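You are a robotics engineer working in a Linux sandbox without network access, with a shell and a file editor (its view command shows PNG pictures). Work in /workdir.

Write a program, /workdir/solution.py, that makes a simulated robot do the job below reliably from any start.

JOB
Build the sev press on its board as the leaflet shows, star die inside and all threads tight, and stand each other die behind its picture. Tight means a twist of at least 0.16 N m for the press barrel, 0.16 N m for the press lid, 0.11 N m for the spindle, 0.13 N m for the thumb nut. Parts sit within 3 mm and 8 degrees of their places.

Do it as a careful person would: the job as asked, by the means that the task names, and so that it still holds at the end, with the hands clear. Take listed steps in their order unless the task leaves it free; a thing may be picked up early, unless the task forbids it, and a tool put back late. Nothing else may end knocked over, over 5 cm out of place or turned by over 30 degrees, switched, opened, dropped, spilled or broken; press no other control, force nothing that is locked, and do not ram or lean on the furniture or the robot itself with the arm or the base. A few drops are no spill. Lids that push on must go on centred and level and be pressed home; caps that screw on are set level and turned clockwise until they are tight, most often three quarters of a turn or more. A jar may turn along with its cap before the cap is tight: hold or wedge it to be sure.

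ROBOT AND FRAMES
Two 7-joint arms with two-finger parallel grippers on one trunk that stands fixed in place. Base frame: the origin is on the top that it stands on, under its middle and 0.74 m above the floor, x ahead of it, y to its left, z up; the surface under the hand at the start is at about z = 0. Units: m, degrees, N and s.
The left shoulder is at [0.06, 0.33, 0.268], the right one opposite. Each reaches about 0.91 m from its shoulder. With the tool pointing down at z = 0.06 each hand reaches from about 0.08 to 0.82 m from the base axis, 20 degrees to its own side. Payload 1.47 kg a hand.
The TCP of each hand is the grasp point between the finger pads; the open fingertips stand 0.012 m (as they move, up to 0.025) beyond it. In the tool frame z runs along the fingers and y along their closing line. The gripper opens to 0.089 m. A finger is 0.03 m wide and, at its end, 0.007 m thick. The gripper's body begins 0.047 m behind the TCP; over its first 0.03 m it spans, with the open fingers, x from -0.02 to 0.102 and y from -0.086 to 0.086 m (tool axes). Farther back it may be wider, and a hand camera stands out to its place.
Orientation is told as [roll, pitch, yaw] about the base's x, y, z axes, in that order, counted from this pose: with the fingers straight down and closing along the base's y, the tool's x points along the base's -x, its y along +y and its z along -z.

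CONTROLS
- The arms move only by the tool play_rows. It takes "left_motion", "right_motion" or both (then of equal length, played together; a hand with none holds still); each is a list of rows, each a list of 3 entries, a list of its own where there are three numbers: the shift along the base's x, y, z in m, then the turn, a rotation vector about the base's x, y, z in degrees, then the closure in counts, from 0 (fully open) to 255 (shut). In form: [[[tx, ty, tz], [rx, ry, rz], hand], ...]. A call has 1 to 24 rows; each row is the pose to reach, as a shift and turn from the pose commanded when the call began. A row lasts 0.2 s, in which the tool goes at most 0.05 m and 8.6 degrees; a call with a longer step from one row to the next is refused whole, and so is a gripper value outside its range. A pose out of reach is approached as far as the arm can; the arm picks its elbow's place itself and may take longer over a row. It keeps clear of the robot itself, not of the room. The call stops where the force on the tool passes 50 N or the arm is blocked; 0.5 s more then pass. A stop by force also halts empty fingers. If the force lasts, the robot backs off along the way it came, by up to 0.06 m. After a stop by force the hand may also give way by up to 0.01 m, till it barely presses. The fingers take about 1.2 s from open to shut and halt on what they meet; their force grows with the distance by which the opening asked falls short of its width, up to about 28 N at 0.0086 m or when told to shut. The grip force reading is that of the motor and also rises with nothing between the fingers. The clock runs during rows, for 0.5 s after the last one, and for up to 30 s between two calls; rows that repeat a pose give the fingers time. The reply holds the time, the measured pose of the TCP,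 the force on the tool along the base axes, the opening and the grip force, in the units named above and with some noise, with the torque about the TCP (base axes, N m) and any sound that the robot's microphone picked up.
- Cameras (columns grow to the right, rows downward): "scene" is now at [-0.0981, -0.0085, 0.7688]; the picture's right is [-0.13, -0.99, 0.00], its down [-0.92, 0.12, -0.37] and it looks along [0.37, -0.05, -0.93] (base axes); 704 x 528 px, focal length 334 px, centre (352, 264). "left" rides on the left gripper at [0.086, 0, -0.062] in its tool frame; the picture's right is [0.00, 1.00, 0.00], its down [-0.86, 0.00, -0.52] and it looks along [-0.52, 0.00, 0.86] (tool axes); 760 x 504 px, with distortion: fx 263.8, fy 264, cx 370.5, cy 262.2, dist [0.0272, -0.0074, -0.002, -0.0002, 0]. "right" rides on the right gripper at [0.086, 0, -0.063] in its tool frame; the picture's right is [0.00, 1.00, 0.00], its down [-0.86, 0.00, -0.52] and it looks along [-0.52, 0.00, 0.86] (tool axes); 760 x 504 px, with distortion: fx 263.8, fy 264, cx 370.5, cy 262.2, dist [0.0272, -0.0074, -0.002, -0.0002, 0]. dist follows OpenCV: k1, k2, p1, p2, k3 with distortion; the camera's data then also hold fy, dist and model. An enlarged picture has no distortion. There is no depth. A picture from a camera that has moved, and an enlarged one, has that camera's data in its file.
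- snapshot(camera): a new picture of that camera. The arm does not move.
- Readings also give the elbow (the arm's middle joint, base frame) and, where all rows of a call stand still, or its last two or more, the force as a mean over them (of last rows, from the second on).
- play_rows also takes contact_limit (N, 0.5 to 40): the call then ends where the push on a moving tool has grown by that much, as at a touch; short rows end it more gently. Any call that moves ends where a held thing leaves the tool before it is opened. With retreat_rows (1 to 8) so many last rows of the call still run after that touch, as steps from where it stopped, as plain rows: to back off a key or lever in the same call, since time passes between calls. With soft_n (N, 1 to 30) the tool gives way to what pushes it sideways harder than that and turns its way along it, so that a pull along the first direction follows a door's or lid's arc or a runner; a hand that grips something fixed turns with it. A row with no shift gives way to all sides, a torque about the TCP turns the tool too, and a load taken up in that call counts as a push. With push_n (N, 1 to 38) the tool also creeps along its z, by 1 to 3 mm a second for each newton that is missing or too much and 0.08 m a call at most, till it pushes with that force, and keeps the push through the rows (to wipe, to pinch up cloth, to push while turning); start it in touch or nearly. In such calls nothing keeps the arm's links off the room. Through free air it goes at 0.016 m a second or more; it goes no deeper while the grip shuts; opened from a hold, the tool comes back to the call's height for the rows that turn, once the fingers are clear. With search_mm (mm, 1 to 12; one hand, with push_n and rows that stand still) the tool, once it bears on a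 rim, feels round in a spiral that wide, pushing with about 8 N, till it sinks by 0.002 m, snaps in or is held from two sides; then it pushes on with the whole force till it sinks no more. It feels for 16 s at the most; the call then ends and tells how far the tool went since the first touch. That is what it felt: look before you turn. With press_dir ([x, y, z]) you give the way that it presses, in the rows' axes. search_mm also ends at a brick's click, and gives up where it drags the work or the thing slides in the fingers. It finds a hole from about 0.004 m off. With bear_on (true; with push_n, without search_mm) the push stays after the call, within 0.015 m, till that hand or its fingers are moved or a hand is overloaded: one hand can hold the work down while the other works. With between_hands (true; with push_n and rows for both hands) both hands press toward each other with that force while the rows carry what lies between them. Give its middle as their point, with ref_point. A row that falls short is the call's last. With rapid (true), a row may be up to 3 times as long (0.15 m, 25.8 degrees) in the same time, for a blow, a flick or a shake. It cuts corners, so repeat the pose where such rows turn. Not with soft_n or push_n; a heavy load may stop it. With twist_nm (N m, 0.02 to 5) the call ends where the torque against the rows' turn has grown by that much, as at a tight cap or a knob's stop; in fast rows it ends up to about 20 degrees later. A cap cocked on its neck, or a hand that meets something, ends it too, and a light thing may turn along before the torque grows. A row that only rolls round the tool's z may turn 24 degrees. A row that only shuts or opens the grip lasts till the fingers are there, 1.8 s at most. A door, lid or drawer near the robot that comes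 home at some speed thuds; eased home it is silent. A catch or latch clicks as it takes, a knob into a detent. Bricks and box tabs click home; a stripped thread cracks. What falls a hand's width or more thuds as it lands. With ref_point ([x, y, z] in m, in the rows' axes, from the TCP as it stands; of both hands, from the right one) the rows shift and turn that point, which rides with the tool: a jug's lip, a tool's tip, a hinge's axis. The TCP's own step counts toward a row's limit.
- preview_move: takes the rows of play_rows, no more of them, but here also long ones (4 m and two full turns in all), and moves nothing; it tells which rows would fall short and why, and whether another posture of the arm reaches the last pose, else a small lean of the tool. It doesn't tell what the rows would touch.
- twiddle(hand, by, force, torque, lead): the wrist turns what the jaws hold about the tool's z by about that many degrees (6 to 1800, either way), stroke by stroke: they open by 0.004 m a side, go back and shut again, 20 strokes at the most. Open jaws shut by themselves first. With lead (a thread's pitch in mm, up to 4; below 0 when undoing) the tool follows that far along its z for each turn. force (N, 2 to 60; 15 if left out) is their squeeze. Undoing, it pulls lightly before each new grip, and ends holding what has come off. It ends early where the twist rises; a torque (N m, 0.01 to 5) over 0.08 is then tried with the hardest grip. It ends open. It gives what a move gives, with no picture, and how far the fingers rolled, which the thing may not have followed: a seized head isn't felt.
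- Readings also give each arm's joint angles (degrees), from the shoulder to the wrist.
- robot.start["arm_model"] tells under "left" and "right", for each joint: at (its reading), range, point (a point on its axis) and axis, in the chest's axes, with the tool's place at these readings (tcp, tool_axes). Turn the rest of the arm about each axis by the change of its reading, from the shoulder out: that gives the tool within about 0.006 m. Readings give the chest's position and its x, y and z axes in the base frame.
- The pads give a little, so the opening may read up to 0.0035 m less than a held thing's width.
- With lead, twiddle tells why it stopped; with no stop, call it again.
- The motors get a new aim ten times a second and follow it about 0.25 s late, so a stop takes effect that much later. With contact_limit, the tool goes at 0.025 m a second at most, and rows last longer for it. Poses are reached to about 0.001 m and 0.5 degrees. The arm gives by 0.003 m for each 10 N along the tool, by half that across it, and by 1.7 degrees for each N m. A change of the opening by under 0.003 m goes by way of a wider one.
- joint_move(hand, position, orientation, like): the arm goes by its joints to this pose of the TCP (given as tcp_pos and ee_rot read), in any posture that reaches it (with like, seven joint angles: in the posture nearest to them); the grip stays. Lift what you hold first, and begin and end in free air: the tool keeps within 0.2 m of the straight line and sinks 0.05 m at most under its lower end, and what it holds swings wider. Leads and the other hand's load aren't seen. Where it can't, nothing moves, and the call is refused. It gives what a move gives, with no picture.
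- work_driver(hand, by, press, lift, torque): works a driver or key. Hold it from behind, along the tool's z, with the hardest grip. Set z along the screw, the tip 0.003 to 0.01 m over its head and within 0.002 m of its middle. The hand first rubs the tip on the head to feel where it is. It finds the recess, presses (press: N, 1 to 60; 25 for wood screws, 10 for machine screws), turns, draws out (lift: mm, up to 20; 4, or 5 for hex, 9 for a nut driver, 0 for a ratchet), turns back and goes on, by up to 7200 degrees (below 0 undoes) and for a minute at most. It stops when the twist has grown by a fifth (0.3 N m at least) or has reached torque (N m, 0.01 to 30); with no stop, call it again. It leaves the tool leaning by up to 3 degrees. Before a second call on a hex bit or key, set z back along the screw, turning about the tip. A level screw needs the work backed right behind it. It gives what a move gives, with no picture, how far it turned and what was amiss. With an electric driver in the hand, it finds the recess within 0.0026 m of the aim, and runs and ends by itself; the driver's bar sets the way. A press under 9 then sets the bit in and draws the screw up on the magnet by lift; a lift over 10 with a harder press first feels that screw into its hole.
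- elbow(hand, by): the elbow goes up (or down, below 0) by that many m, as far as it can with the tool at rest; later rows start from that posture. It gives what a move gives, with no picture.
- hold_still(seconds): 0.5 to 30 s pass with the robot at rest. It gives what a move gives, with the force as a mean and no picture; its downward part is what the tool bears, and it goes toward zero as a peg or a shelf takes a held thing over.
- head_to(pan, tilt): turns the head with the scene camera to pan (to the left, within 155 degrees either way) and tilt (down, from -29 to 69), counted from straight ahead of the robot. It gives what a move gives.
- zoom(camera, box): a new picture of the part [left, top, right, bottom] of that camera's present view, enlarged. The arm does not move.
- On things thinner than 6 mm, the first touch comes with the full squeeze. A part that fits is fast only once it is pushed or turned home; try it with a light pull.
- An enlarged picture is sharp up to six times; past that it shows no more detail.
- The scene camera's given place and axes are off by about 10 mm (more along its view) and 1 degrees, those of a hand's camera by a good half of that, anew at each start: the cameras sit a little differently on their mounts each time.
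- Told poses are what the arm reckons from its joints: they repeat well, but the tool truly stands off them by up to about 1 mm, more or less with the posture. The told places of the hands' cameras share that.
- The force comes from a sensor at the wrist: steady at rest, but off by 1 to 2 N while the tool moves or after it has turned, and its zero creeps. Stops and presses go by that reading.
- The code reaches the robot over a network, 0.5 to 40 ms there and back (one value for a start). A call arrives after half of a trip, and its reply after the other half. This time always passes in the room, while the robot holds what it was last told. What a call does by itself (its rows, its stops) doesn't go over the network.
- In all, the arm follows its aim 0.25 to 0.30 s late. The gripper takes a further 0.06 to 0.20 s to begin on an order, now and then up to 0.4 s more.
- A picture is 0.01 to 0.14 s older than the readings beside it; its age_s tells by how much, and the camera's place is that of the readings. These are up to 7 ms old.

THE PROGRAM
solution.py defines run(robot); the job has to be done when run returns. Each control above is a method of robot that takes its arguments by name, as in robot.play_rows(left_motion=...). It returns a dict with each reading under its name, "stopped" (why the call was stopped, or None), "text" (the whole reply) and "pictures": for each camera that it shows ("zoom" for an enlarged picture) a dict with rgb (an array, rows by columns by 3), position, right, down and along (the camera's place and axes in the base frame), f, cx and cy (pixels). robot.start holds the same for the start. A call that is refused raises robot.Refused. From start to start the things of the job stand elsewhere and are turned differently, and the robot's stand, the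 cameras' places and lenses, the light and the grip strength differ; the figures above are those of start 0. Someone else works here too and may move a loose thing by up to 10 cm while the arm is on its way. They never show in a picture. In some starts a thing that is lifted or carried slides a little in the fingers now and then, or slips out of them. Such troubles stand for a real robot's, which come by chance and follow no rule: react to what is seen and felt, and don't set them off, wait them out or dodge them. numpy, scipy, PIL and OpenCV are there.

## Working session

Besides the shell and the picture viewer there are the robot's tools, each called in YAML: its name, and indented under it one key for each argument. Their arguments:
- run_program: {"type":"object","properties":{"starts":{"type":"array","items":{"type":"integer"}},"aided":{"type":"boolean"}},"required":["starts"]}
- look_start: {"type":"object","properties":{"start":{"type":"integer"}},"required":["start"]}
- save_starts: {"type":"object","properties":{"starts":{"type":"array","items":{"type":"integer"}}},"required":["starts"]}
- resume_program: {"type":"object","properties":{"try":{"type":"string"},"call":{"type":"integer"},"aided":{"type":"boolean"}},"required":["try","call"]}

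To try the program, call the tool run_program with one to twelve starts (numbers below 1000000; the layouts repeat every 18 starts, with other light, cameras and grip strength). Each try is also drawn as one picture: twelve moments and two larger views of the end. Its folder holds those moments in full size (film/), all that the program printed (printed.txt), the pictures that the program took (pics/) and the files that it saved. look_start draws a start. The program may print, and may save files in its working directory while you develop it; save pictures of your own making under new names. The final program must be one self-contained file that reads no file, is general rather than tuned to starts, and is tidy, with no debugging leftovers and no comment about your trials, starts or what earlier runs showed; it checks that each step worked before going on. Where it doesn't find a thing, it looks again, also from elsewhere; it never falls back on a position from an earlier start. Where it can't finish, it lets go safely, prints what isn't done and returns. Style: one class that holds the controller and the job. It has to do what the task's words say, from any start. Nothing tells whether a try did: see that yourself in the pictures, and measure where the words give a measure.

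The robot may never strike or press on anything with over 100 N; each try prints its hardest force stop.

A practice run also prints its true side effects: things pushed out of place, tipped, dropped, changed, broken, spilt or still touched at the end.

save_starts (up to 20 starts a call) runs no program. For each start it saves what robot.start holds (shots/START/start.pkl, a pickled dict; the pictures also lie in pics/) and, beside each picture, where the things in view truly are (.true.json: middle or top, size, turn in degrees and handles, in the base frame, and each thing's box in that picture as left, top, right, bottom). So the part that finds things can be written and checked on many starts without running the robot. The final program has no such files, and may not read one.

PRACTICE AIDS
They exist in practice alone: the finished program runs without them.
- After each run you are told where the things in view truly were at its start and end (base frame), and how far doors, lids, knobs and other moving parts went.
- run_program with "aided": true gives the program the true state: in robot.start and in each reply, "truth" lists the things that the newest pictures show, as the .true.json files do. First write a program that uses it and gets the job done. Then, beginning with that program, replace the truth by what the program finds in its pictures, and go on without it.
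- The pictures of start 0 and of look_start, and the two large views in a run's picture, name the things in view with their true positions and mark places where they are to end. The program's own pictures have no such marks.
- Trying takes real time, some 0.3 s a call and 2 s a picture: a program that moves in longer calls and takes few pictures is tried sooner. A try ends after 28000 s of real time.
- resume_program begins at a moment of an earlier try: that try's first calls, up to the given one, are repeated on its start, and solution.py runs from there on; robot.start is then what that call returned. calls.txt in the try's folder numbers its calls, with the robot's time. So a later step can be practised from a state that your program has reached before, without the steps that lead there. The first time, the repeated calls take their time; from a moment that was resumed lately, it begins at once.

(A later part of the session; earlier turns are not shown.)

View /workdir/pics/o.png

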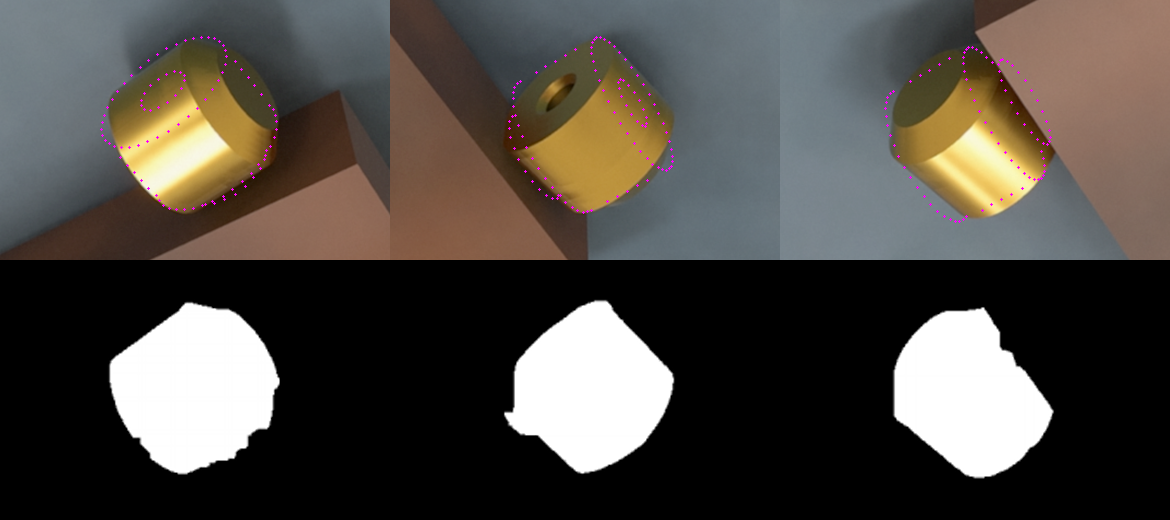

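```bash
cd /workdir; ls; ls dev src; wc -l src/*.py dev/job.py
```

```text
dev
pics
runs
shots
solution.py
src
start0
dev:
__pycache__
base.py
build.sh
cal.pkl
cp.py
drops.py
dropset.py
ed.py
exset.py
extest.py
fake.py
full.py
grabs.py
harness.py
job.py
layouts.py
lyshow.py
lytest.py
m1.py
m2.py
m3.py
m4.py
m5.py
mont.py
off.py
ov.py
plan.py
pv.sh
reach.py
rec.py
rs.sh
sh.sh
st.sh
t1.py
t2.py
t3.py
t4.py
t5.py
tb.py
vis.py
vs.py
why.py

src:
a_geometry.py
b_models.py
c_vision.py
d_arm.py
e_controller.py
f_job.py
    72 src/a_geometry.py
   239 src/b_models.py
   357 src/c_vision.py
    62 src/d_arm.py
   637 src/e_controller.py
   651 src/f_job.py
  2018 dev/job.py
  4036 total
```

```bash
cd /workdir; cat src/a_geometry.py src/b_models.py
```

```text
"""Builds the sev press on its board, as its leaflet shows, with two arms.

Every thing of the job has a small model (edges, solids, colours). The models are found in the
pictures by colour and then fitted to the edges. The cameras are calibrated on the board. Each part
is measured where it stands, again in the fingers, and once more where it was put.

Poses are 4 x 4 matrices in the base frame, in metres; the models are written in millimetres.
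"""
import collections
import contextlib
import itertools

import cv2
import numpy as np
from scipy.optimize import least_squares
from scipy.spatial.transform import Rotation

MM = 0.001
UP = np.array([0.0, 0.0, 1.0])


# ---------------------------------------------------------------- poses

def pose(place=(0, 0, 0), axes=np.eye(3)):
    result = np.eye(4)
    result[:3, :3], result[:3, 3] = axes, place
    return result


def shift(x=0.0, y=0.0, z=0.0):
    return pose((x, y, z))


def turn(axis, degrees):
    return pose(axes=Rotation.from_euler(axis, degrees, degrees=True).as_matrix())


def inverse(a):
    return pose(-a[:3, :3].T @ a[:3, 3], a[:3, :3].T)


def carry(a, points):
    return points @ a[:3, :3].T + a[:3, 3]


def nudged(a, step):
    """The pose shifted by step[:3] and turned about its own origin by step[3:] (radians)."""
    return pose(a[:3, 3] + step[:3], Rotation.from_rotvec(step[3:]).as_matrix() @ a[:3, :3])


def step_between(a, b):
    """The step that nudges pose a to pose b."""
    return np.r_[b[:3, 3] - a[:3, 3], Rotation.from_matrix(b[:3, :3] @ a[:3, :3].T).as_rotvec()]


def wrap(degrees, period=360):
    return (degrees + period / 2) % period - period / 2


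def yaw_of(a):
    return np.degrees(np.arctan2(a[1, 0], a[0, 0]))


def pointing_down(place, yaw):
    """The tool's pose with its fingers straight down."""
    return pose(place) @ turn("z", yaw) @ turn("y", 180)


def tool_yaw(a):
    return wrap(yaw_of(a) + 180)


# ---------------------------------------------------------------- models
# An edge is an array of samples (point, tangent). A solid is (pose, half sizes, bore), a box where
# the bore is None and else a cylinder or tube about its z.

def circle(radius, z, x=0.0, y=0.0, count=40):
    a = (np.arange(count) + 0.5) * 2 * np.pi / count
    return np.c_[(x + radius * np.cos(a)) * MM, (y + radius * np.sin(a)) * MM, np.full(count, z * MM),
                 -np.sin(a), np.cos(a), np.zeros(count)]


def line(a, b, count):
    a, b = np.array(a, float) * MM, np.array(b, float) * MM
    along = (np.arange(count)[:, None] + 1.0) / (count + 1)
    return np.c_[a + along * (b - a), np.tile((b - a) / np.linalg.norm(b - a), (count, 1))]


def polygon(corners, z, spacing):
    corners = [np.r_[c, z] for c in corners]
    return np.vstack([line(a, b, max(1, round(np.linalg.norm(b - a) / spacing)))
                      for a, b in zip(corners, corners[1:] + corners[:1])])


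def rectangle(length, width, z, spacing, x=0.0, y=0.0):
    signs = ((-1, -1), (1, -1), (1, 1), (-1, 1))
    return polygon([(x + i * length / 2, y + j * width / 2) for i, j in signs], z, spacing)


def around(radius, count, first=0.0):
    return [(radius * np.cos(a), radius * np.sin(a)) for a in np.radians(first + np.arange(count) * 360 / count)]


def hexagon(across, z, x=0.0):
    return polygon([(x + i, j) for i, j in around(across / np.sqrt(3), 6)], z, 5)


def moved(a, edges):
    return np.c_[carry(a, edges[:, :3]), edges[:, 3:] @ a[:3, :3].T]


def box(x, y, z):
    """A box between these bounds."""
    bounds = np.array([x, y, z], float) * MM
    return pose(bounds.mean(1)), np.abs(bounds[:, 1] - bounds[:, 0]) / 2, None


def tube(radius, z, bore=0.0, x=0.0, y=0.0):
    return (shift(x * MM, y * MM, (z[0] + z[1]) / 2 * MM),
            np.array([radius, radius, (z[1] - z[0]) / 2]) * MM, bore * MM)


def model(edges, solids, paint=(), limbs=(), period=0, tilts=180):
    """paint: (colour, samples) to find it by; limbs: (radius, from z, to z) of its round walls;
    period: the turn about z after which it looks the same, 0 if it is round; tilts: 90 if both its ends are alike."""
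    skin = np.vstack([skin_of(solid) for solid in solids])
    middle = (skin.min(0) + skin.max(0)) / 2
    core = np.vstack([core_of(solid) for solid in solids])
    return dict(edges=np.vstack(edges), solids=solids, limbs=limbs, period=period, tilts=tilts, skin=skin, core=core, middle=middle,
                paint=[(colour, np.vstack(samples)[:, :3]) for colour, samples in paint],
                radius=np.linalg.norm(skin - middle, axis=1).max())


def skin_of(solid, spacing=0.012):
    """Points spread over a solid's outside."""
    at, half, bore = solid
    grid = [np.linspace(-h, h, 2 + int(2 * h / spacing)) for h in half]
    if bore is None:
        points = np.array(list(itertools.product(*grid)))
        points = points[(np.abs(points) > half - 1e-9).any(1)]
    else:
        points = np.array([(x, y, z) for x, y in around(half[0], 12) for z in grid[2]])
    return carry(at, points)


def core_of(solid):
    """Points spread through a solid's inside."""
    at, half, bore = solid
    count = 2 + round(np.sqrt(np.prod(np.sort(half)[1:])) / 0.0012)
    u, v, w = ((0.5 + np.arange(count)[:, None] * [0.8192, 0.6710, 0.5497]) % 1).T
    inner = np.maximum(half - 0.001, 0)
    if bore is None:
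        return carry(at, (2 * np.c_[u, v, w] - 1) * inner)
    radius = np.sqrt(bore ** 2 + u * (inner[0] ** 2 - bore ** 2))
    return carry(at, np.c_[radius * np.cos(2 * np.pi * v), radius * np.sin(2 * np.pi * v), (2 * w - 1) * inner[2]])


def convex_pieces(solid):
    """The corners of convex pieces that make up a solid."""
    at, half, bore = solid
    if not bore:
        return [skin_of(solid, 0.05)]
    rim = around(1, 16)
    return [carry(at, np.array([(r * x, r * y, z) for x, y in pair for r in (bore, half[0]) for z in (-half[2], half[2])]))
            for pair in zip(rim, rim[1:] + rim[:1])]


def rod(a, b, radius):
    """A cylinder between two points."""
    axes = Rotation.align_vectors([b - a], [UP])[0].as_matrix()
    return pose((a + b) / 2, axes), np.array([radius, radius, np.linalg.norm(b - a) / 2 + radius]), 0.0


def distance(solids, points):
    """How far points are outside the nearest of these solids; below 0 within one."""
    nearest = np.full(points.shape[:-1], np.inf)
    for at, half, bore in solids:
        local = (points - at[:3, 3]) @ at[:3, :3]
        if bore is None:
            out = np.abs(local) - half
        else:
            r = np.hypot(local[..., 0], local[..., 1])
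            out = np.stack([np.maximum(r - half[0], bore - r if bore else -1), np.abs(local[..., 2]) - half[2]], -1)
        nearest = np.minimum(nearest, np.linalg.norm(np.maximum(out, 0), axis=-1) + np.minimum(out.max(-1), 0))
    return nearest


def placed(at, solids):
    return [(at @ a, half, bore) for a, half, bore in solids]


def holes(radius, middles, z, count):
    return np.vstack([circle(radius, z, x, y, count) for x, y in middles])


def die_pattern(name, z):
    """The outlines of a die's holes on its face at z; y is up when it stands."""
    if name == "three hole die":
        return holes(4.5, around(11, 3, 90), z, 16)
    if name == "coarse die":
        return holes(3, [(0, 0)] + around(13, 6), z, 10)
    if name == "fine die":
        return holes(1.1, [(0, 0)] + around(6, 6) + around(11.5, 12) + around(17, 18), z, 4)
    if name == "ribbon die":
        return np.vstack([rectangle(30, 2.4, z, 2.5, y=y) for y in (-7, 7)])
    return polygon([c for pair in zip(around(9, 6), around(4, 6, 30)) for c in pair], z, 2.5)


def die_model(pattern=()):
    return model([circle(25.4, -1.5, count=56), circle(25.4, 1.5, count=56), *pattern], [tube(25.4, (-1.5, 1.5))],
                 paint=[("warm", [circle(20, 0, count=12)]), ("table", [circle(33, 0, count=12)])],
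                 period=60 if pattern else 0, tilts=90)


def leaflet_model():
    lean = shift(y=-0.0965) @ turn("x", 63)
    margins = [line((-200, 4, 0), (200, 4, 0), 14)] + [line((x, 0, 0), (x, 280, 0), 6) for x in (-204, 204)]
    beside = [line((-200, -112, 0), (200, -112, 0), 14)] + [line((x, -100, 0), (x, -70, 40), 4) for x in (-226, 226)]
    behind = [box((-210, 210), (-90 + z / 2, 96), (0, z)) for z in range(30, 266, 45)]
    return model([moved(lean, rectangle(420, 297, 0, 12, y=148.5))],
                 placed(lean, [box((-210, 210), (0, 297), (-4, 0))]) + behind,
                 paint=[("grey", [moved(lean, m) for m in margins]), ("table", beside)], period=360)


SPARE_DIES = ("fine die", "coarse die", "ribbon die", "three hole die")
PICTURES = [(x, y) for y in (14.9, -42.1) for x in (25, 92)]
SLOTS = [(x, y + 25.1) for x, y in PICTURES]
POCKET = -65
STANDING = turn("x", 90)

MODELS = {
    "board": model(
        [rectangle(260, 130, 24, 8), hexagon(60.1, 24, POCKET), holes(17.2, PICTURES, 24, 24)]
        + [rectangle(45.5, 3.9, 24, 5, x, y) for x, y in SLOTS],
        [box((-130, 130), (-65, 65), (0, 16)), box((-130, -100), (-65, 65), (16, 24)), box((-30, 130), (-65, 65), (16, 24)),
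         box((-100, -30), (30, 65), (16, 24)), box((-100, -30), (-65, -30), (16, 24))],
        paint=[("warm", [rectangle(236, 106, 24, 35)]), ("bright", [holes(9, PICTURES, 24, 4)]),
               ("table", [rectangle(300, 170, 15, 45)])], period=360),
    "leaflet": leaflet_model(),
    "die holder": model(
        [rectangle(220, 70, 18, 6)], [box((-110, 110), (-35, 35), (0, 18))],
        paint=[("warm", [rectangle(204, 54, 18, 25)]), ("table", [rectangle(254, 104, 12, 30)])], period=180),
    "parts holder": model(
        [rectangle(80, 150, 12, 5), circle(12, 40, y=40, count=16)],
        [box((-40, 40), (-75, 75), (0, 12)), tube(12, (12, 40), y=40), tube(15, (12, 24), y=-40)],
        paint=[("warm", [rectangle(64, 134, 12, 20)]), ("brass", [circle(17, 26, y=-40, count=8)]),
               ("table", [rectangle(110, 180, 8, 25)])], period=360),
    "cross handle": model(
        [rectangle(52.2, 22.2, 11.8, 3), rectangle(8.9, 8.9, 11.8, 1.5)]
        + [line((-26, y, 3.8), (26, y, 3.8), 10) for y in (-11.1, 11.1)]
        + [rectangle(35, 21, z, 6, x) for x in (-44, 44) for z in (0.6, 15.4)],
        [box((-26, 26), (-11, 11), (4, 11.7)), box((-61.5, -26.5), (-10.5, 10.5), (0.6, 15.4)),
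         box((26.5, 61.5), (-10.5, 10.5), (0.6, 15.4))],
        paint=[("red", [rectangle(24, 8, 12, 12, x) for x in (-44, 44)]), ("brass", [rectangle(40, 14, 11, 14)]),
               ("table", [rectangle(144, 46, 8, 20)])], period=180, tilts=90),
    "press barrel": model(
        [circle(22.8, 93.6, count=56), circle(25, 95, count=40), circle(25.8, 1, count=40)],
        [tube(25.7, (1, 93.6), 22.9)], limbs=[(25.9, 14, 82)],
        paint=[("warm", [circle(24, 94, count=12)]), ("warm", [line((0, 0, 0), (0, 0, 70), 6)]),
               ("table", [circle(38, 90, count=16), circle(38, 5, count=16)])], tilts=90),
    "die ring": model(
        [hexagon(59, 20), hexagon(59, 0), circle(27.5, 20), circle(21, 3), circle(21, 0)],
        [tube(29.5, (0, 20), 27.3), tube(29.5, (0, 3), 21)],
        paint=[("warm", [circle(28.5, 18, count=12)]), ("table", [circle(6, 8, count=4)]),
               ("table", [circle(46, 10, count=16)])], period=60),
    "press lid": model(
        [circle(30, 15.7, count=56), circle(30, 0), circle(12.2, 27.8, count=20), circle(6.8, 27.8, count=16),
         circle(5.3, 26, count=20), circle(27, 0), circle(5.3, 12, count=16)],
        [tube(30, (0, 12), 26.5), tube(30, (12, 15.7), 5.3), tube(12.2, (15.7, 26), 5.3), tube(12.2, (26, 27.8), 6.8)], limbs=[(30, 2, 14)],
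        paint=[("warm", [circle(24, 14, count=12), circle(14, 16, count=8)]), ("brass", [circle(20, 16, count=8)]),
               ("table", [circle(42, 9, count=16)])]),
    "piston": model(
        [circle(22.1, 7.8, count=56), circle(22.1, 0, count=24), circle(6, 73, count=16), circle(7, 71.9, count=16)],
        [tube(22.1, (0, 7.8)), tube(7, (7.8, 71.9))], limbs=[(7, 12, 68)],
        paint=[("grey", [circle(15, 8, count=12)]), ("table", [circle(32, 5, count=16)])]),
    "thumb nut": model(
        [circle(12.5, 15.6), circle(8, 19.6, count=24), circle(12.5, 0), circle(4.4, 0, count=16)],
        [tube(12.5, (0, 15.6)), tube(8, (15.6, 19.6))], limbs=[(12.5, 2, 14)],
        paint=[("brass", [circle(5, 18, count=6)]), ("table", [circle(26, 10, count=16)])]),
    "spindle": model(
        [circle(10.6, 82), circle(10.6, 70), circle(2.2, 100, count=12), circle(2.6, 0, count=16), circle(4.8, 22, count=12)],
        [tube(2.6, (0, 1.4)), tube(3.9, (1.4, 22)), tube(4.8, (22, 70)), tube(10.6, (70, 82)), box((-4, 4), (-4, 4), (82, 88)),
         tube(2.9, (88, 99))], limbs=[(10.7, 71, 81), (4.85, 24, 68), (3.9, 3, 20), (2.9, 90, 99)],
        paint=[("grey", [circle(6, 80, count=6)]), ("table", [circle(20, 78, count=12)])]),
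    "star die": die_model([die_pattern("star die", 1.5)]),
    **{name: die_model() for name in SPARE_DIES},
}
SQUARE = model([rectangle(8, 8, 82, 1), rectangle(8, 8, 88, 1), rectangle(6.2, 6.2, 89, 1.5)]
               + [line((x, y, 82), (x, y, 88), 6) for x, y in around(5.6, 4, 45)], MODELS["spindle"]["solids"][3:], period=90)


def finger_tip(opening):
    """How far the fingertips stand beyond the TCP: they swing on links 55 mm long."""
    return np.sqrt(0.055 ** 2 - (opening / 2 - 0.009) ** 2) - 0.030


def hand_solids(opening):
    """The gripper and its camera in the tool's frame."""
    tip, y = finger_tip(opening) / MM, opening / 2 / MM
    solids = [box((-20, 20), (-62 - y * 0.54, 62 + y * 0.54), (-77, -42)), box((-42, 42), (-60, 60), (-170, -60))]
    for side in (-1, 1):
        solids += [box((-15, 15), (side * y, side * (y + 7)), (tip - 18, tip)),
                   box((-15, 15), (side * y, side * (y + 13)), (tip - 42, tip - 18)),
                   box((-18, 18), (side * y, side * (y + 22)), (tip - 56, tip - 42)),
                   box((-18, 18), (side * y, side * (y + 38)), (tip - 72, tip - 56))]
    return solids


CAMERA_SOLID = box((40, 102), (-25, 25), (-110, -47))
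```

```bash
cd /workdir; cat src/c_vision.py
```

```text
# ---------------------------------------------------------------- pictures
# A view is a dict: rgb, camera (its pose: right, down, along), f and centre, and what is worked
# out from the picture when it is first needed.

def told_camera(picture):
    axes = np.array([picture["right"], picture["down"], picture["along"]]).T
    return pose(picture["position"], Rotation.from_matrix(axes).as_matrix())


def pixels(view, seen):
    """The pixels of points that are given in the camera's frame."""
    return seen[..., :2] / np.maximum(seen[..., 2:], 1e-3) * view["f"] + view["centre"]


def project(view, points):
    return pixels(view, carry(inverse(view["camera"]), points))


def inside(view, at, margin=3):
    height, width = view["rgb"].shape[:2]
    return (at[..., 0] > margin) & (at[..., 0] < width - margin) & (at[..., 1] > margin) & (at[..., 1] < height - margin)


def pixel_size(view, point):
    return max(carry(inverse(view["camera"]), point)[2], 0.02) / view["f"]


def sample(image, at):
    at = np.clip(at, -9, 9999).astype(np.float32)
    return np.concatenate([cv2.remap(image, part[..., 0], part[..., 1], cv2.INTER_LINEAR)
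                           for part in np.array_split(at, 1 + len(at) // 30000)])


def smooth(view):
    if "smooth" not in view:
        view["smooth"] = cv2.GaussianBlur(16 * np.sqrt(view["rgb"].astype(np.float32)), (0, 0), 0.9)
    return view["smooth"]


def edge_field(view, blur):
    """Two channels that tell, by doubled angles, how clear an edge is at each pixel and how it runs."""
    if "field" not in view:
        gx, gy = (cv2.Sobel(smooth(view), cv2.CV_32F, *order) / 8 for order in ((1, 0), (0, 1)))
        xx, yy, xy = (gx * gx).sum(2), (gy * gy).sum(2), (gx * gy).sum(2)
        view["field"] = np.dstack([xx - yy, 2 * xy]) / (xx + yy + 9)[..., None]
    return cv2.GaussianBlur(view["field"], (0, 0), blur)


def colours(view):
    """For each colour, how well each pixel matches it, judged against the table's own colour."""
    if "colours" not in view:
        log = np.log(cv2.GaussianBlur(view["rgb"].astype(np.float32), (0, 0), 0.8) + 8)
        tones = np.dstack([log[..., 0] - log[..., 2], log[..., 1] - log[..., 2], log.mean(2)])
        spots = project(view, np.array([(x, y, 0) for x in np.arange(0, 0.62, 0.01) for y in np.arange(-0.6, 0.6, 0.01)]))
        spots = spots[inside(view, spots)]
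        table = sample(tones, spots[None])[0] if len(spots) > 50 else tones[::9, ::9].reshape(-1, 3)
        tones -= np.median(table[table[:, 0] <= np.percentile(table[:, 0], 10) + 0.15], axis=0)
        warmth, yellow, light = np.moveaxis(tones, 2, 0)

        def ramp(value, nought, one):
            return np.clip((value - nought) / (one - nought), 0, 1).astype(np.float32)

        warm, share = ramp(warmth, 0.45, 0.7), yellow / np.maximum(warmth, 0.3)
        view["colours"] = dict(
            table=ramp(np.abs(warmth), 0.28, 0.16), warm=warm, brass=warm * ramp(share, 0.52, 0.6),
            red=ramp(warmth, 0.45, 0.6) * ramp(share, 0.42, 0.33), bright=ramp(light, 0.1, 0.4) * ramp(warmth, 0.25, 0.4),
            grey=ramp(warmth, 0.17, 0.28) * ramp(warmth, 0.75, 0.55) * ramp(light, -0.3, 0),
            white=ramp(light, 0.35, 0.5) * ramp(warmth, 0.6, 0.45))
    return view["colours"]


def table_bounds(view):
    """The near right and the far left corner of the table's top."""
    spots = square_grid(1.1, 0.01).reshape(221, 221, 3)
    at = project(view, spots)
    mask = (sample(colours(view)["table"], at) > 0.5) & inside(view, at)
    labels = cv2.connectedComponents(cv2.morphologyEx(mask.astype(np.uint8), cv2.MORPH_OPEN, np.ones((3, 3))))[1]
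    own = labels[(np.linalg.norm(spots - [0.35, 0, 0], axis=2) < 0.3) & (labels > 0)]
    return np.percentile(spots[np.isin(labels, own), :2], [0.2, 99.8], axis=0)


def outline(shape, at, eye):
    """A model's edges at this pose, with the lines where its round walls turn away from the eye."""
    edges = [shape["edges"]]
    x, y, _ = carry(inverse(at), eye) / MM
    for radius, low, high in shape["limbs"]:
        if np.hypot(x, y) > 1.2 * radius:
            for side in (-1, 1):
                a = np.arctan2(y, x) + side * np.arccos(radius / np.hypot(x, y))
                foot = radius * np.cos(a), radius * np.sin(a)
                edges.append(line((*foot, low), (*foot, high), 3 + round((high - low) / 6)))
    return moved(at, np.vstack(edges))


def in_sight(view, points, own, others, count=48):
    """Which points are in the picture and hidden neither by their own solids nor by others."""
    rays = view["camera"][:3, 3] - points
    lengths = np.linalg.norm(rays, axis=1)
    steps = np.geomspace(0.001, min(0.35, max(lengths.min() - 0.03, 0.01)), count)
    along = points[:, None] + (rays / lengths[:, None])[:, None] * steps[:, None]
    middle = along.mean(0)
    spread = np.linalg.norm(along - middle, axis=2).max(0)
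    others = [solid for solid in others if (distance([solid], middle) < spread + 0.003).any()]
    return (inside(view, project(view, points)) & (distance(own, along) > -0.3 * MM).all(1)
            & (distance(others, along) > np.minimum(0.05 * steps, 1.5 * MM) - 0.5 * MM).all(1))


def visible_edges(view, shape, at, others):
    """The edge samples that the view shows, in the model's own frame."""
    edges = outline(shape, at, view["camera"][:3, 3])
    return moved(inverse(at), edges[in_sight(view, edges[:, :3], placed(at, shape["solids"]), others)])


def normals(view, edges):
    along = project(view, edges[:, :3] + 1e-4 * edges[:, 3:]) - project(view, edges[:, :3])
    along /= np.linalg.norm(along, axis=1)[:, None] + 1e-12
    return np.c_[along[:, 1], -along[:, 0]]


def edge_score(view, edges, offsets, field):
    """How well these edges lie on the picture's edges, for each of the offsets."""
    x, y = normals(view, edges).T
    seen = carry(inverse(view["camera"]), edges[:, :3]) + (offsets @ view["camera"][:3, :3])[:, None]
    found = sample(field, pixels(view, seen))
    return (found[..., 0] * (x * x - y * y) + found[..., 1] * 2 * x * y).mean(1)


def paint_score(view, shape, at, offsets):
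    """How well a model's colours match the picture, for each of the offsets."""
    score = np.ones(len(offsets))
    for colour, points in shape["paint"]:
        seen = carry(inverse(view["camera"]) @ at, points) + (offsets @ view["camera"][:3, :3])[:, None]
        score *= sample(colours(view)[colour], pixels(view, seen)).mean(1)
    return score


def square_grid(reach, step):
    ticks = np.arange(-int(reach / step), int(reach / step) + 1) * step
    return np.array([(x, y, 0) for x in ticks for y in ticks])


def search_edges(view, edges, at, reach, swing, plane=np.eye(3)):
    """The pose, within reach along the plane and within swing degrees about its normal, that fits best."""
    size = pixel_size(view, carry(at, edges[:, :3].mean(0)))
    arm = np.linalg.norm(np.cross(edges[:, :3] @ at[:3, :3].T, plane[:, 2]), axis=1).max()
    edges = edges[::1 + len(edges) // 160]
    while True:
        step = max(reach / 12, 1.5 * size)
        angle = np.degrees(1.5 * step / arm)
        offsets, field, trials = square_grid(reach, step) @ plane.T, edge_field(view, step / size / 2), []
        for k in range(-int(swing / angle), int(swing / angle) + 1):
            turned = nudged(at, np.r_[0, 0, 0, plane[:, 2] * np.radians(k * angle)])
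            scores = edge_score(view, moved(turned, edges), offsets, field)
            trials.append((scores.max(), pose(offsets[scores.argmax()]) @ turned))
        at = max(trials, key=lambda trial: trial[0])[1]
        if step <= 3 * size:
            return at
        reach, swing = 2.5 * step, min(swing, 1.5 * angle)


def match_edges(view, edges, reach):
    """For each sample the gap in pixels to the picture's edge (nan if none), and how it changes
    as the sample shifts."""
    at, across = project(view, edges[:, :3]), normals(view, edges)
    along = np.c_[-across[:, 1], across[:, 0]]
    steps = np.arange(-reach - 1.5, reach + 1.6, 0.5)
    profile = sum(sample(smooth(view), (at + k * along)[:, None] + across[:, None] * steps[:, None]) for k in (-1.5, 0, 1.5))
    slope = np.linalg.norm(profile[:, 2:] - profile[:, :-2], axis=2) / 3
    before, peak, after, steps = slope[:, :-2], slope[:, 1:-1], slope[:, 2:], steps[2:-2]
    merit = np.sqrt(peak) * np.exp(-0.5 * (steps / reach) ** 2) * ((peak >= before) & (peak >= after) & (peak > 2.5))
    best = np.arange(len(at)), merit.argmax(1)
    gap = steps[best[1]] + 0.25 * (before - after)[best] / np.minimum((before - 2 * peak + after)[best], -1e-6)
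    seen = carry(inverse(view["camera"]), edges[:, :3])
    change = np.c_[across, -(across * seen[:, :2]).sum(1) / seen[:, 2]] * view["f"] / seen[:, 2:]
    return np.where(merit[best] > 0, gap, np.nan), change @ view["camera"][:3, :3].T


def edge_equations(view, edges, about, reach):
    """Weighted normal equations for the step about a point that brings the edges onto the picture's."""
    gap, change = match_edges(view, edges, reach)
    found, gap = ~np.isnan(gap), np.nan_to_num(gap)
    rows = np.c_[change, np.cross(edges[:, :3] - about, change)]
    weights = found / (1 + (gap / (0.3 * reach)) ** 2) ** 2 * min(1, 60 / len(edges)) / (0.25 * reach) ** 2
    return rows.T * weights @ rows, rows.T * weights @ gap


def tolerance(view, point):
    """How many pixels an edge may be off its model and still count."""
    return max(1.2, 0.3 * MM / pixel_size(view, point))


def agreement(view, edges):
    """The share of these edges that the picture bears out."""
    if not len(edges):
        return 0.0
    near = tolerance(view, edges[:, :3].mean(0))
    return np.mean(np.abs(np.nan_to_num(match_edges(view, edges, 1.6 * near)[0], nan=99)) < near)


def fit_edges(sights, at, prior, slack, reaches=(4, 4, 3, 3, 2, 2, 1.6, 1.6)):
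    """Refines a pose on (view, edges) pairs; slack tells how far it may stray from the prior (a 6 x 6
    covariance). Gives the pose and its agreement with the pictures."""
    nears = [tolerance(view, carry(at, edges[:, :3].mean(0))) for view, edges in sights]
    stiffness = np.linalg.inv(slack)
    for reach in reaches:
        matrices, vectors = zip(*[edge_equations(view, moved(at, edges), at[:3, 3], reach * near)
                                  for (view, edges), near in zip(sights, nears)])
        at = nudged(at, np.linalg.solve(sum(matrices) + stiffness, sum(vectors) + stiffness @ step_between(at, prior)))
    return at, np.mean([agreement(view, moved(at, edges)) for view, edges in sights])


def slack_of(millimetres, degrees, axes=np.eye(3)):
    """A covariance from the likely errors along and about these axes."""
    both = np.kron(np.eye(2), axes)
    return both @ np.diag(np.r_[np.array(millimetres) * MM, np.radians(degrees)] ** 2) @ both.T


def candidates(view, shape, rests, spots, count):
    """The poses on these spots where a model's colours match best, for each way it may rest."""
    spots = spots[inside(view, project(view, spots + shape["middle"][2] * UP))]
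    found = []
    for rest, period in rests if len(spots) else ():
        angle = max(np.degrees(0.008 / shape["radius"]), 3)
        for yaw in np.arange(0, period, angle) if period else [0]:
            at = turn("z", yaw) @ rest
            scores = paint_score(view, shape, at, spots)
            found += [(scores[i], pose(spots[i]) @ at) for i in np.argsort(-scores)[:60] if scores[i] > 0.12]
    best = []
    for score, at in sorted(found, key=lambda item: -item[0]):
        if len(best) < count and all(np.linalg.norm(at[:3, 3] - other[:3, 3]) > 0.4 * shape["radius"] for other in best):
            best.append(at)
    return best


def detect(view, shape, rests, spots, others, depth_error):
    """The best match of a model in a view, as (merit, pose), or None."""
    best = None
    for guess in candidates(view, shape, rests, spots, 4):
        edges = visible_edges(view, shape, guess, others)
        if len(edges) < 0.25 * len(shape["edges"]) or distance(others, carry(guess, shape["middle"])) < 0:
            continue
        at = search_edges(view, edges, guess, 0.012, np.degrees(0.016 / shape["radius"]))
        at, share = fit_edges([(view, edges)], at, at, slack_of((5, 5, depth_error), (0.3, 0.3, 5)))
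        eye = view["camera"][:3, 3]
        merit = share * paint_score(view, shape, at, np.zeros((1, 3)))[0] ** 0.5
        at[:3, 3] = eye + (at[:3, 3] - eye) * (eye[2] - guess[2, 3]) / (eye[2] - at[2, 3])
        if best is None or merit > best[0]:
            best = merit, at
    return best


def attitudes(shape):
    """Turns that are spread over all the ways in which a part may lie."""
    step = np.clip(np.degrees(0.008 / shape["radius"]), 9, 22.5)
    for tilt in np.linspace(0, shape["tilts"], 1 + round(shape["tilts"] / step)):
        count = round(360 * max(np.sin(np.radians(tilt)), shape["period"] > 0) / step)
        for yaw, twist in itertools.product(np.linspace(0, 360, max(count, 1), endpoint=False), {0, shape["period"] / 2}):
            yield turn("z", yaw) @ turn("y", tilt) @ turn("z", twist)


def silhouette(view, solids):
    """The pixels that these solids cover."""
    mask = np.zeros(view["rgb"].shape[:2], np.uint8)
    for piece in itertools.chain(*map(convex_pieces, solids)):
        seen = carry(inverse(view["camera"]), piece)
        corners = pixels(view, seen[seen[:, 2] > 0.01]).round().astype(np.int32)
        if len(corners):
            cv2.fillConvexPoly(mask, cv2.convexHull(corners), 1)
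    return mask


def coarser(view, point, size):
    """A copy of a view whose pixels are of this size at a point."""
    scale = min(1, pixel_size(view, point) / size)
    rgb, paint = (cv2.resize(view[key], None, fx=scale, fy=scale, interpolation=cv2.INTER_AREA) for key in ("rgb", "paint"))
    return dict(rgb=rgb, paint=paint, f=view["f"] * scale, centre=(view["centre"] + 0.5) * scale - 0.5,
                camera=view["camera"], others=view["others"])


def paint_at(view, points):
    at = project(view, points)
    return np.where(inside(view, at, 0), sample(view["paint"], at), 0.5)


def on_level(view, at, height):
    """The points at this height that these pixels show."""
    rays = np.c_[(at - view["centre"]) / view["f"], np.ones(len(at))] @ view["camera"][:3, :3].T
    return view["camera"][:3, 3] + rays * (height - view["camera"][2, 3]) / np.minimum(rays[:, 2:], -1e-3)


def thinned(edges, spacing):
    """Edge samples that are about evenly far apart."""
    return edges[np.sort(np.unique((edges[:, :3] / spacing).round(), axis=0, return_index=True)[1])]


def metal_centre(views, shape, point, radius):
    """The middle of the largest lump of strange metal that the views agree on within radius of a point, or None."""
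    grid = square_grid(radius, 0.004) + point * [1, 1, 0]
    grid = grid[:, None] + np.arange(max(0.001, point[2] - radius), point[2] + radius, 0.004)[:, None] * UP
    votes = np.prod([paint_at(view, grid) for view in views], axis=0)
    lump, votes = grid[votes > 0.45], votes[votes > 0.45]
    if len(lump) < 8:
        return None
    lump, votes = (values[::1 + len(values) // 600] for values in (lump, votes))
    gaps = np.linalg.norm(lump[:, None] - lump, axis=2) / shape["radius"]
    return np.average(lump, axis=0, weights=votes * (gaps[(np.exp(-gaps ** 2) @ votes).argmax()] < 1.4))


def lying_poses(views, shape, centre):
    """The likeliest poses, no two alike, of a part that lies anyhow at about this centre."""
    step, reach = np.clip(shape["radius"] / 14, 0.0015, 0.003), 0.4 * shape["radius"] + 0.006
    fields = [edge_field(view, 0.6 * step / pixel_size(view, centre)) for view in views]
    grid, found = square_grid(reach, step) + centre * [1, 1, 0], []
    for axes in attitudes(shape):
        centred = axes @ pose(-shape["core"].mean(0))
        lowest = max(-carry(centred, shape["skin"])[:, 2].min(), centre[2] - reach)
        heights = np.arange(lowest, max(lowest + step, centre[2] + reach), 2.5 * step)
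        spots = (grid + heights[:, None, None] * UP).reshape(-1, 3)
        covered = np.mean([paint_at(view, carry(centred, shape["core"]) + spots[:, None]).mean(1) for view in views], axis=0)
        chosen = np.argsort(-covered)[:300]
        at, scores = pose(spots[chosen[0]]) @ centred, 0.5 * covered[chosen]
        for view, field in zip(views, fields) if covered.max() > 0.25 else ():
            edges = thinned(outline(shape, at, view["camera"][:3, 3]), 1.5 * step)
            edges = edges[in_sight(view, edges[:, :3], placed(at, shape["solids"]), [], 12)]
            if len(edges) > 15:
                scores += edge_score(view, edges, spots[chosen] - spots[chosen[0]], field) / len(views)
        found.append((scores.max(), pose(spots[chosen[scores.argmax()]]) @ centred))
    best = []
    for _, at in sorted(found, key=lambda item: -item[0]):
        if len(best) < 24 and sum(at[:3, 2] @ other[:3, 2] > 0.87 for other in best) < 4:
            best.append(at)
    return best


def fit_lying(views, shape, guess, rounds):
    """Fits a part freely in several views, in rounds of shrinking reaches."""
    at = guess
    for reaches in rounds:
        sights = [(view, visible_edges(view, shape, at, view["others"])) for view in views]
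        sights = [(view, thinned(edges, min(shape["radius"] / 12, 0.003))) for view, edges in sights if len(edges) > 15]
        if sights:
            at, _ = fit_edges(sights, at, guess, slack_of((8, 8, 8), (15, 15, 15)), reaches)
    return at


def lying_merit(view, shape, at, strictness):
    """How well a pose explains a view: by its edges, by how much of it shows as metal and by how little metal is left over."""
    edges, core = visible_edges(view, shape, at, view["others"]), carry(at, shape["core"])
    core = core[in_sight(view, core, [], view["others"])]
    if len(edges) < 15 or not len(core):
        return 0.0
    middle = carry(at, shape["middle"])
    near = (view["paint"] > 0.75) & (silhouette(view, [rod(middle, middle + MM * UP, 1.2 * shape["radius"])]) > 0)
    some = 0.2 * (shape["radius"] / pixel_size(view, middle)) ** 2
    explained = (silhouette(view, placed(at, shape["solids"]))[near].sum() + some) / (near.sum() + some)
    lines = edge_score(view, moved(at, thinned(edges, min(shape["radius"] / 12, 0.003))), np.zeros((1, 3)), edge_field(view, 1))[0]
    return lines * np.sqrt(explained) * np.mean(paint_at(view, core[None]) > 0.25) ** strictness
```

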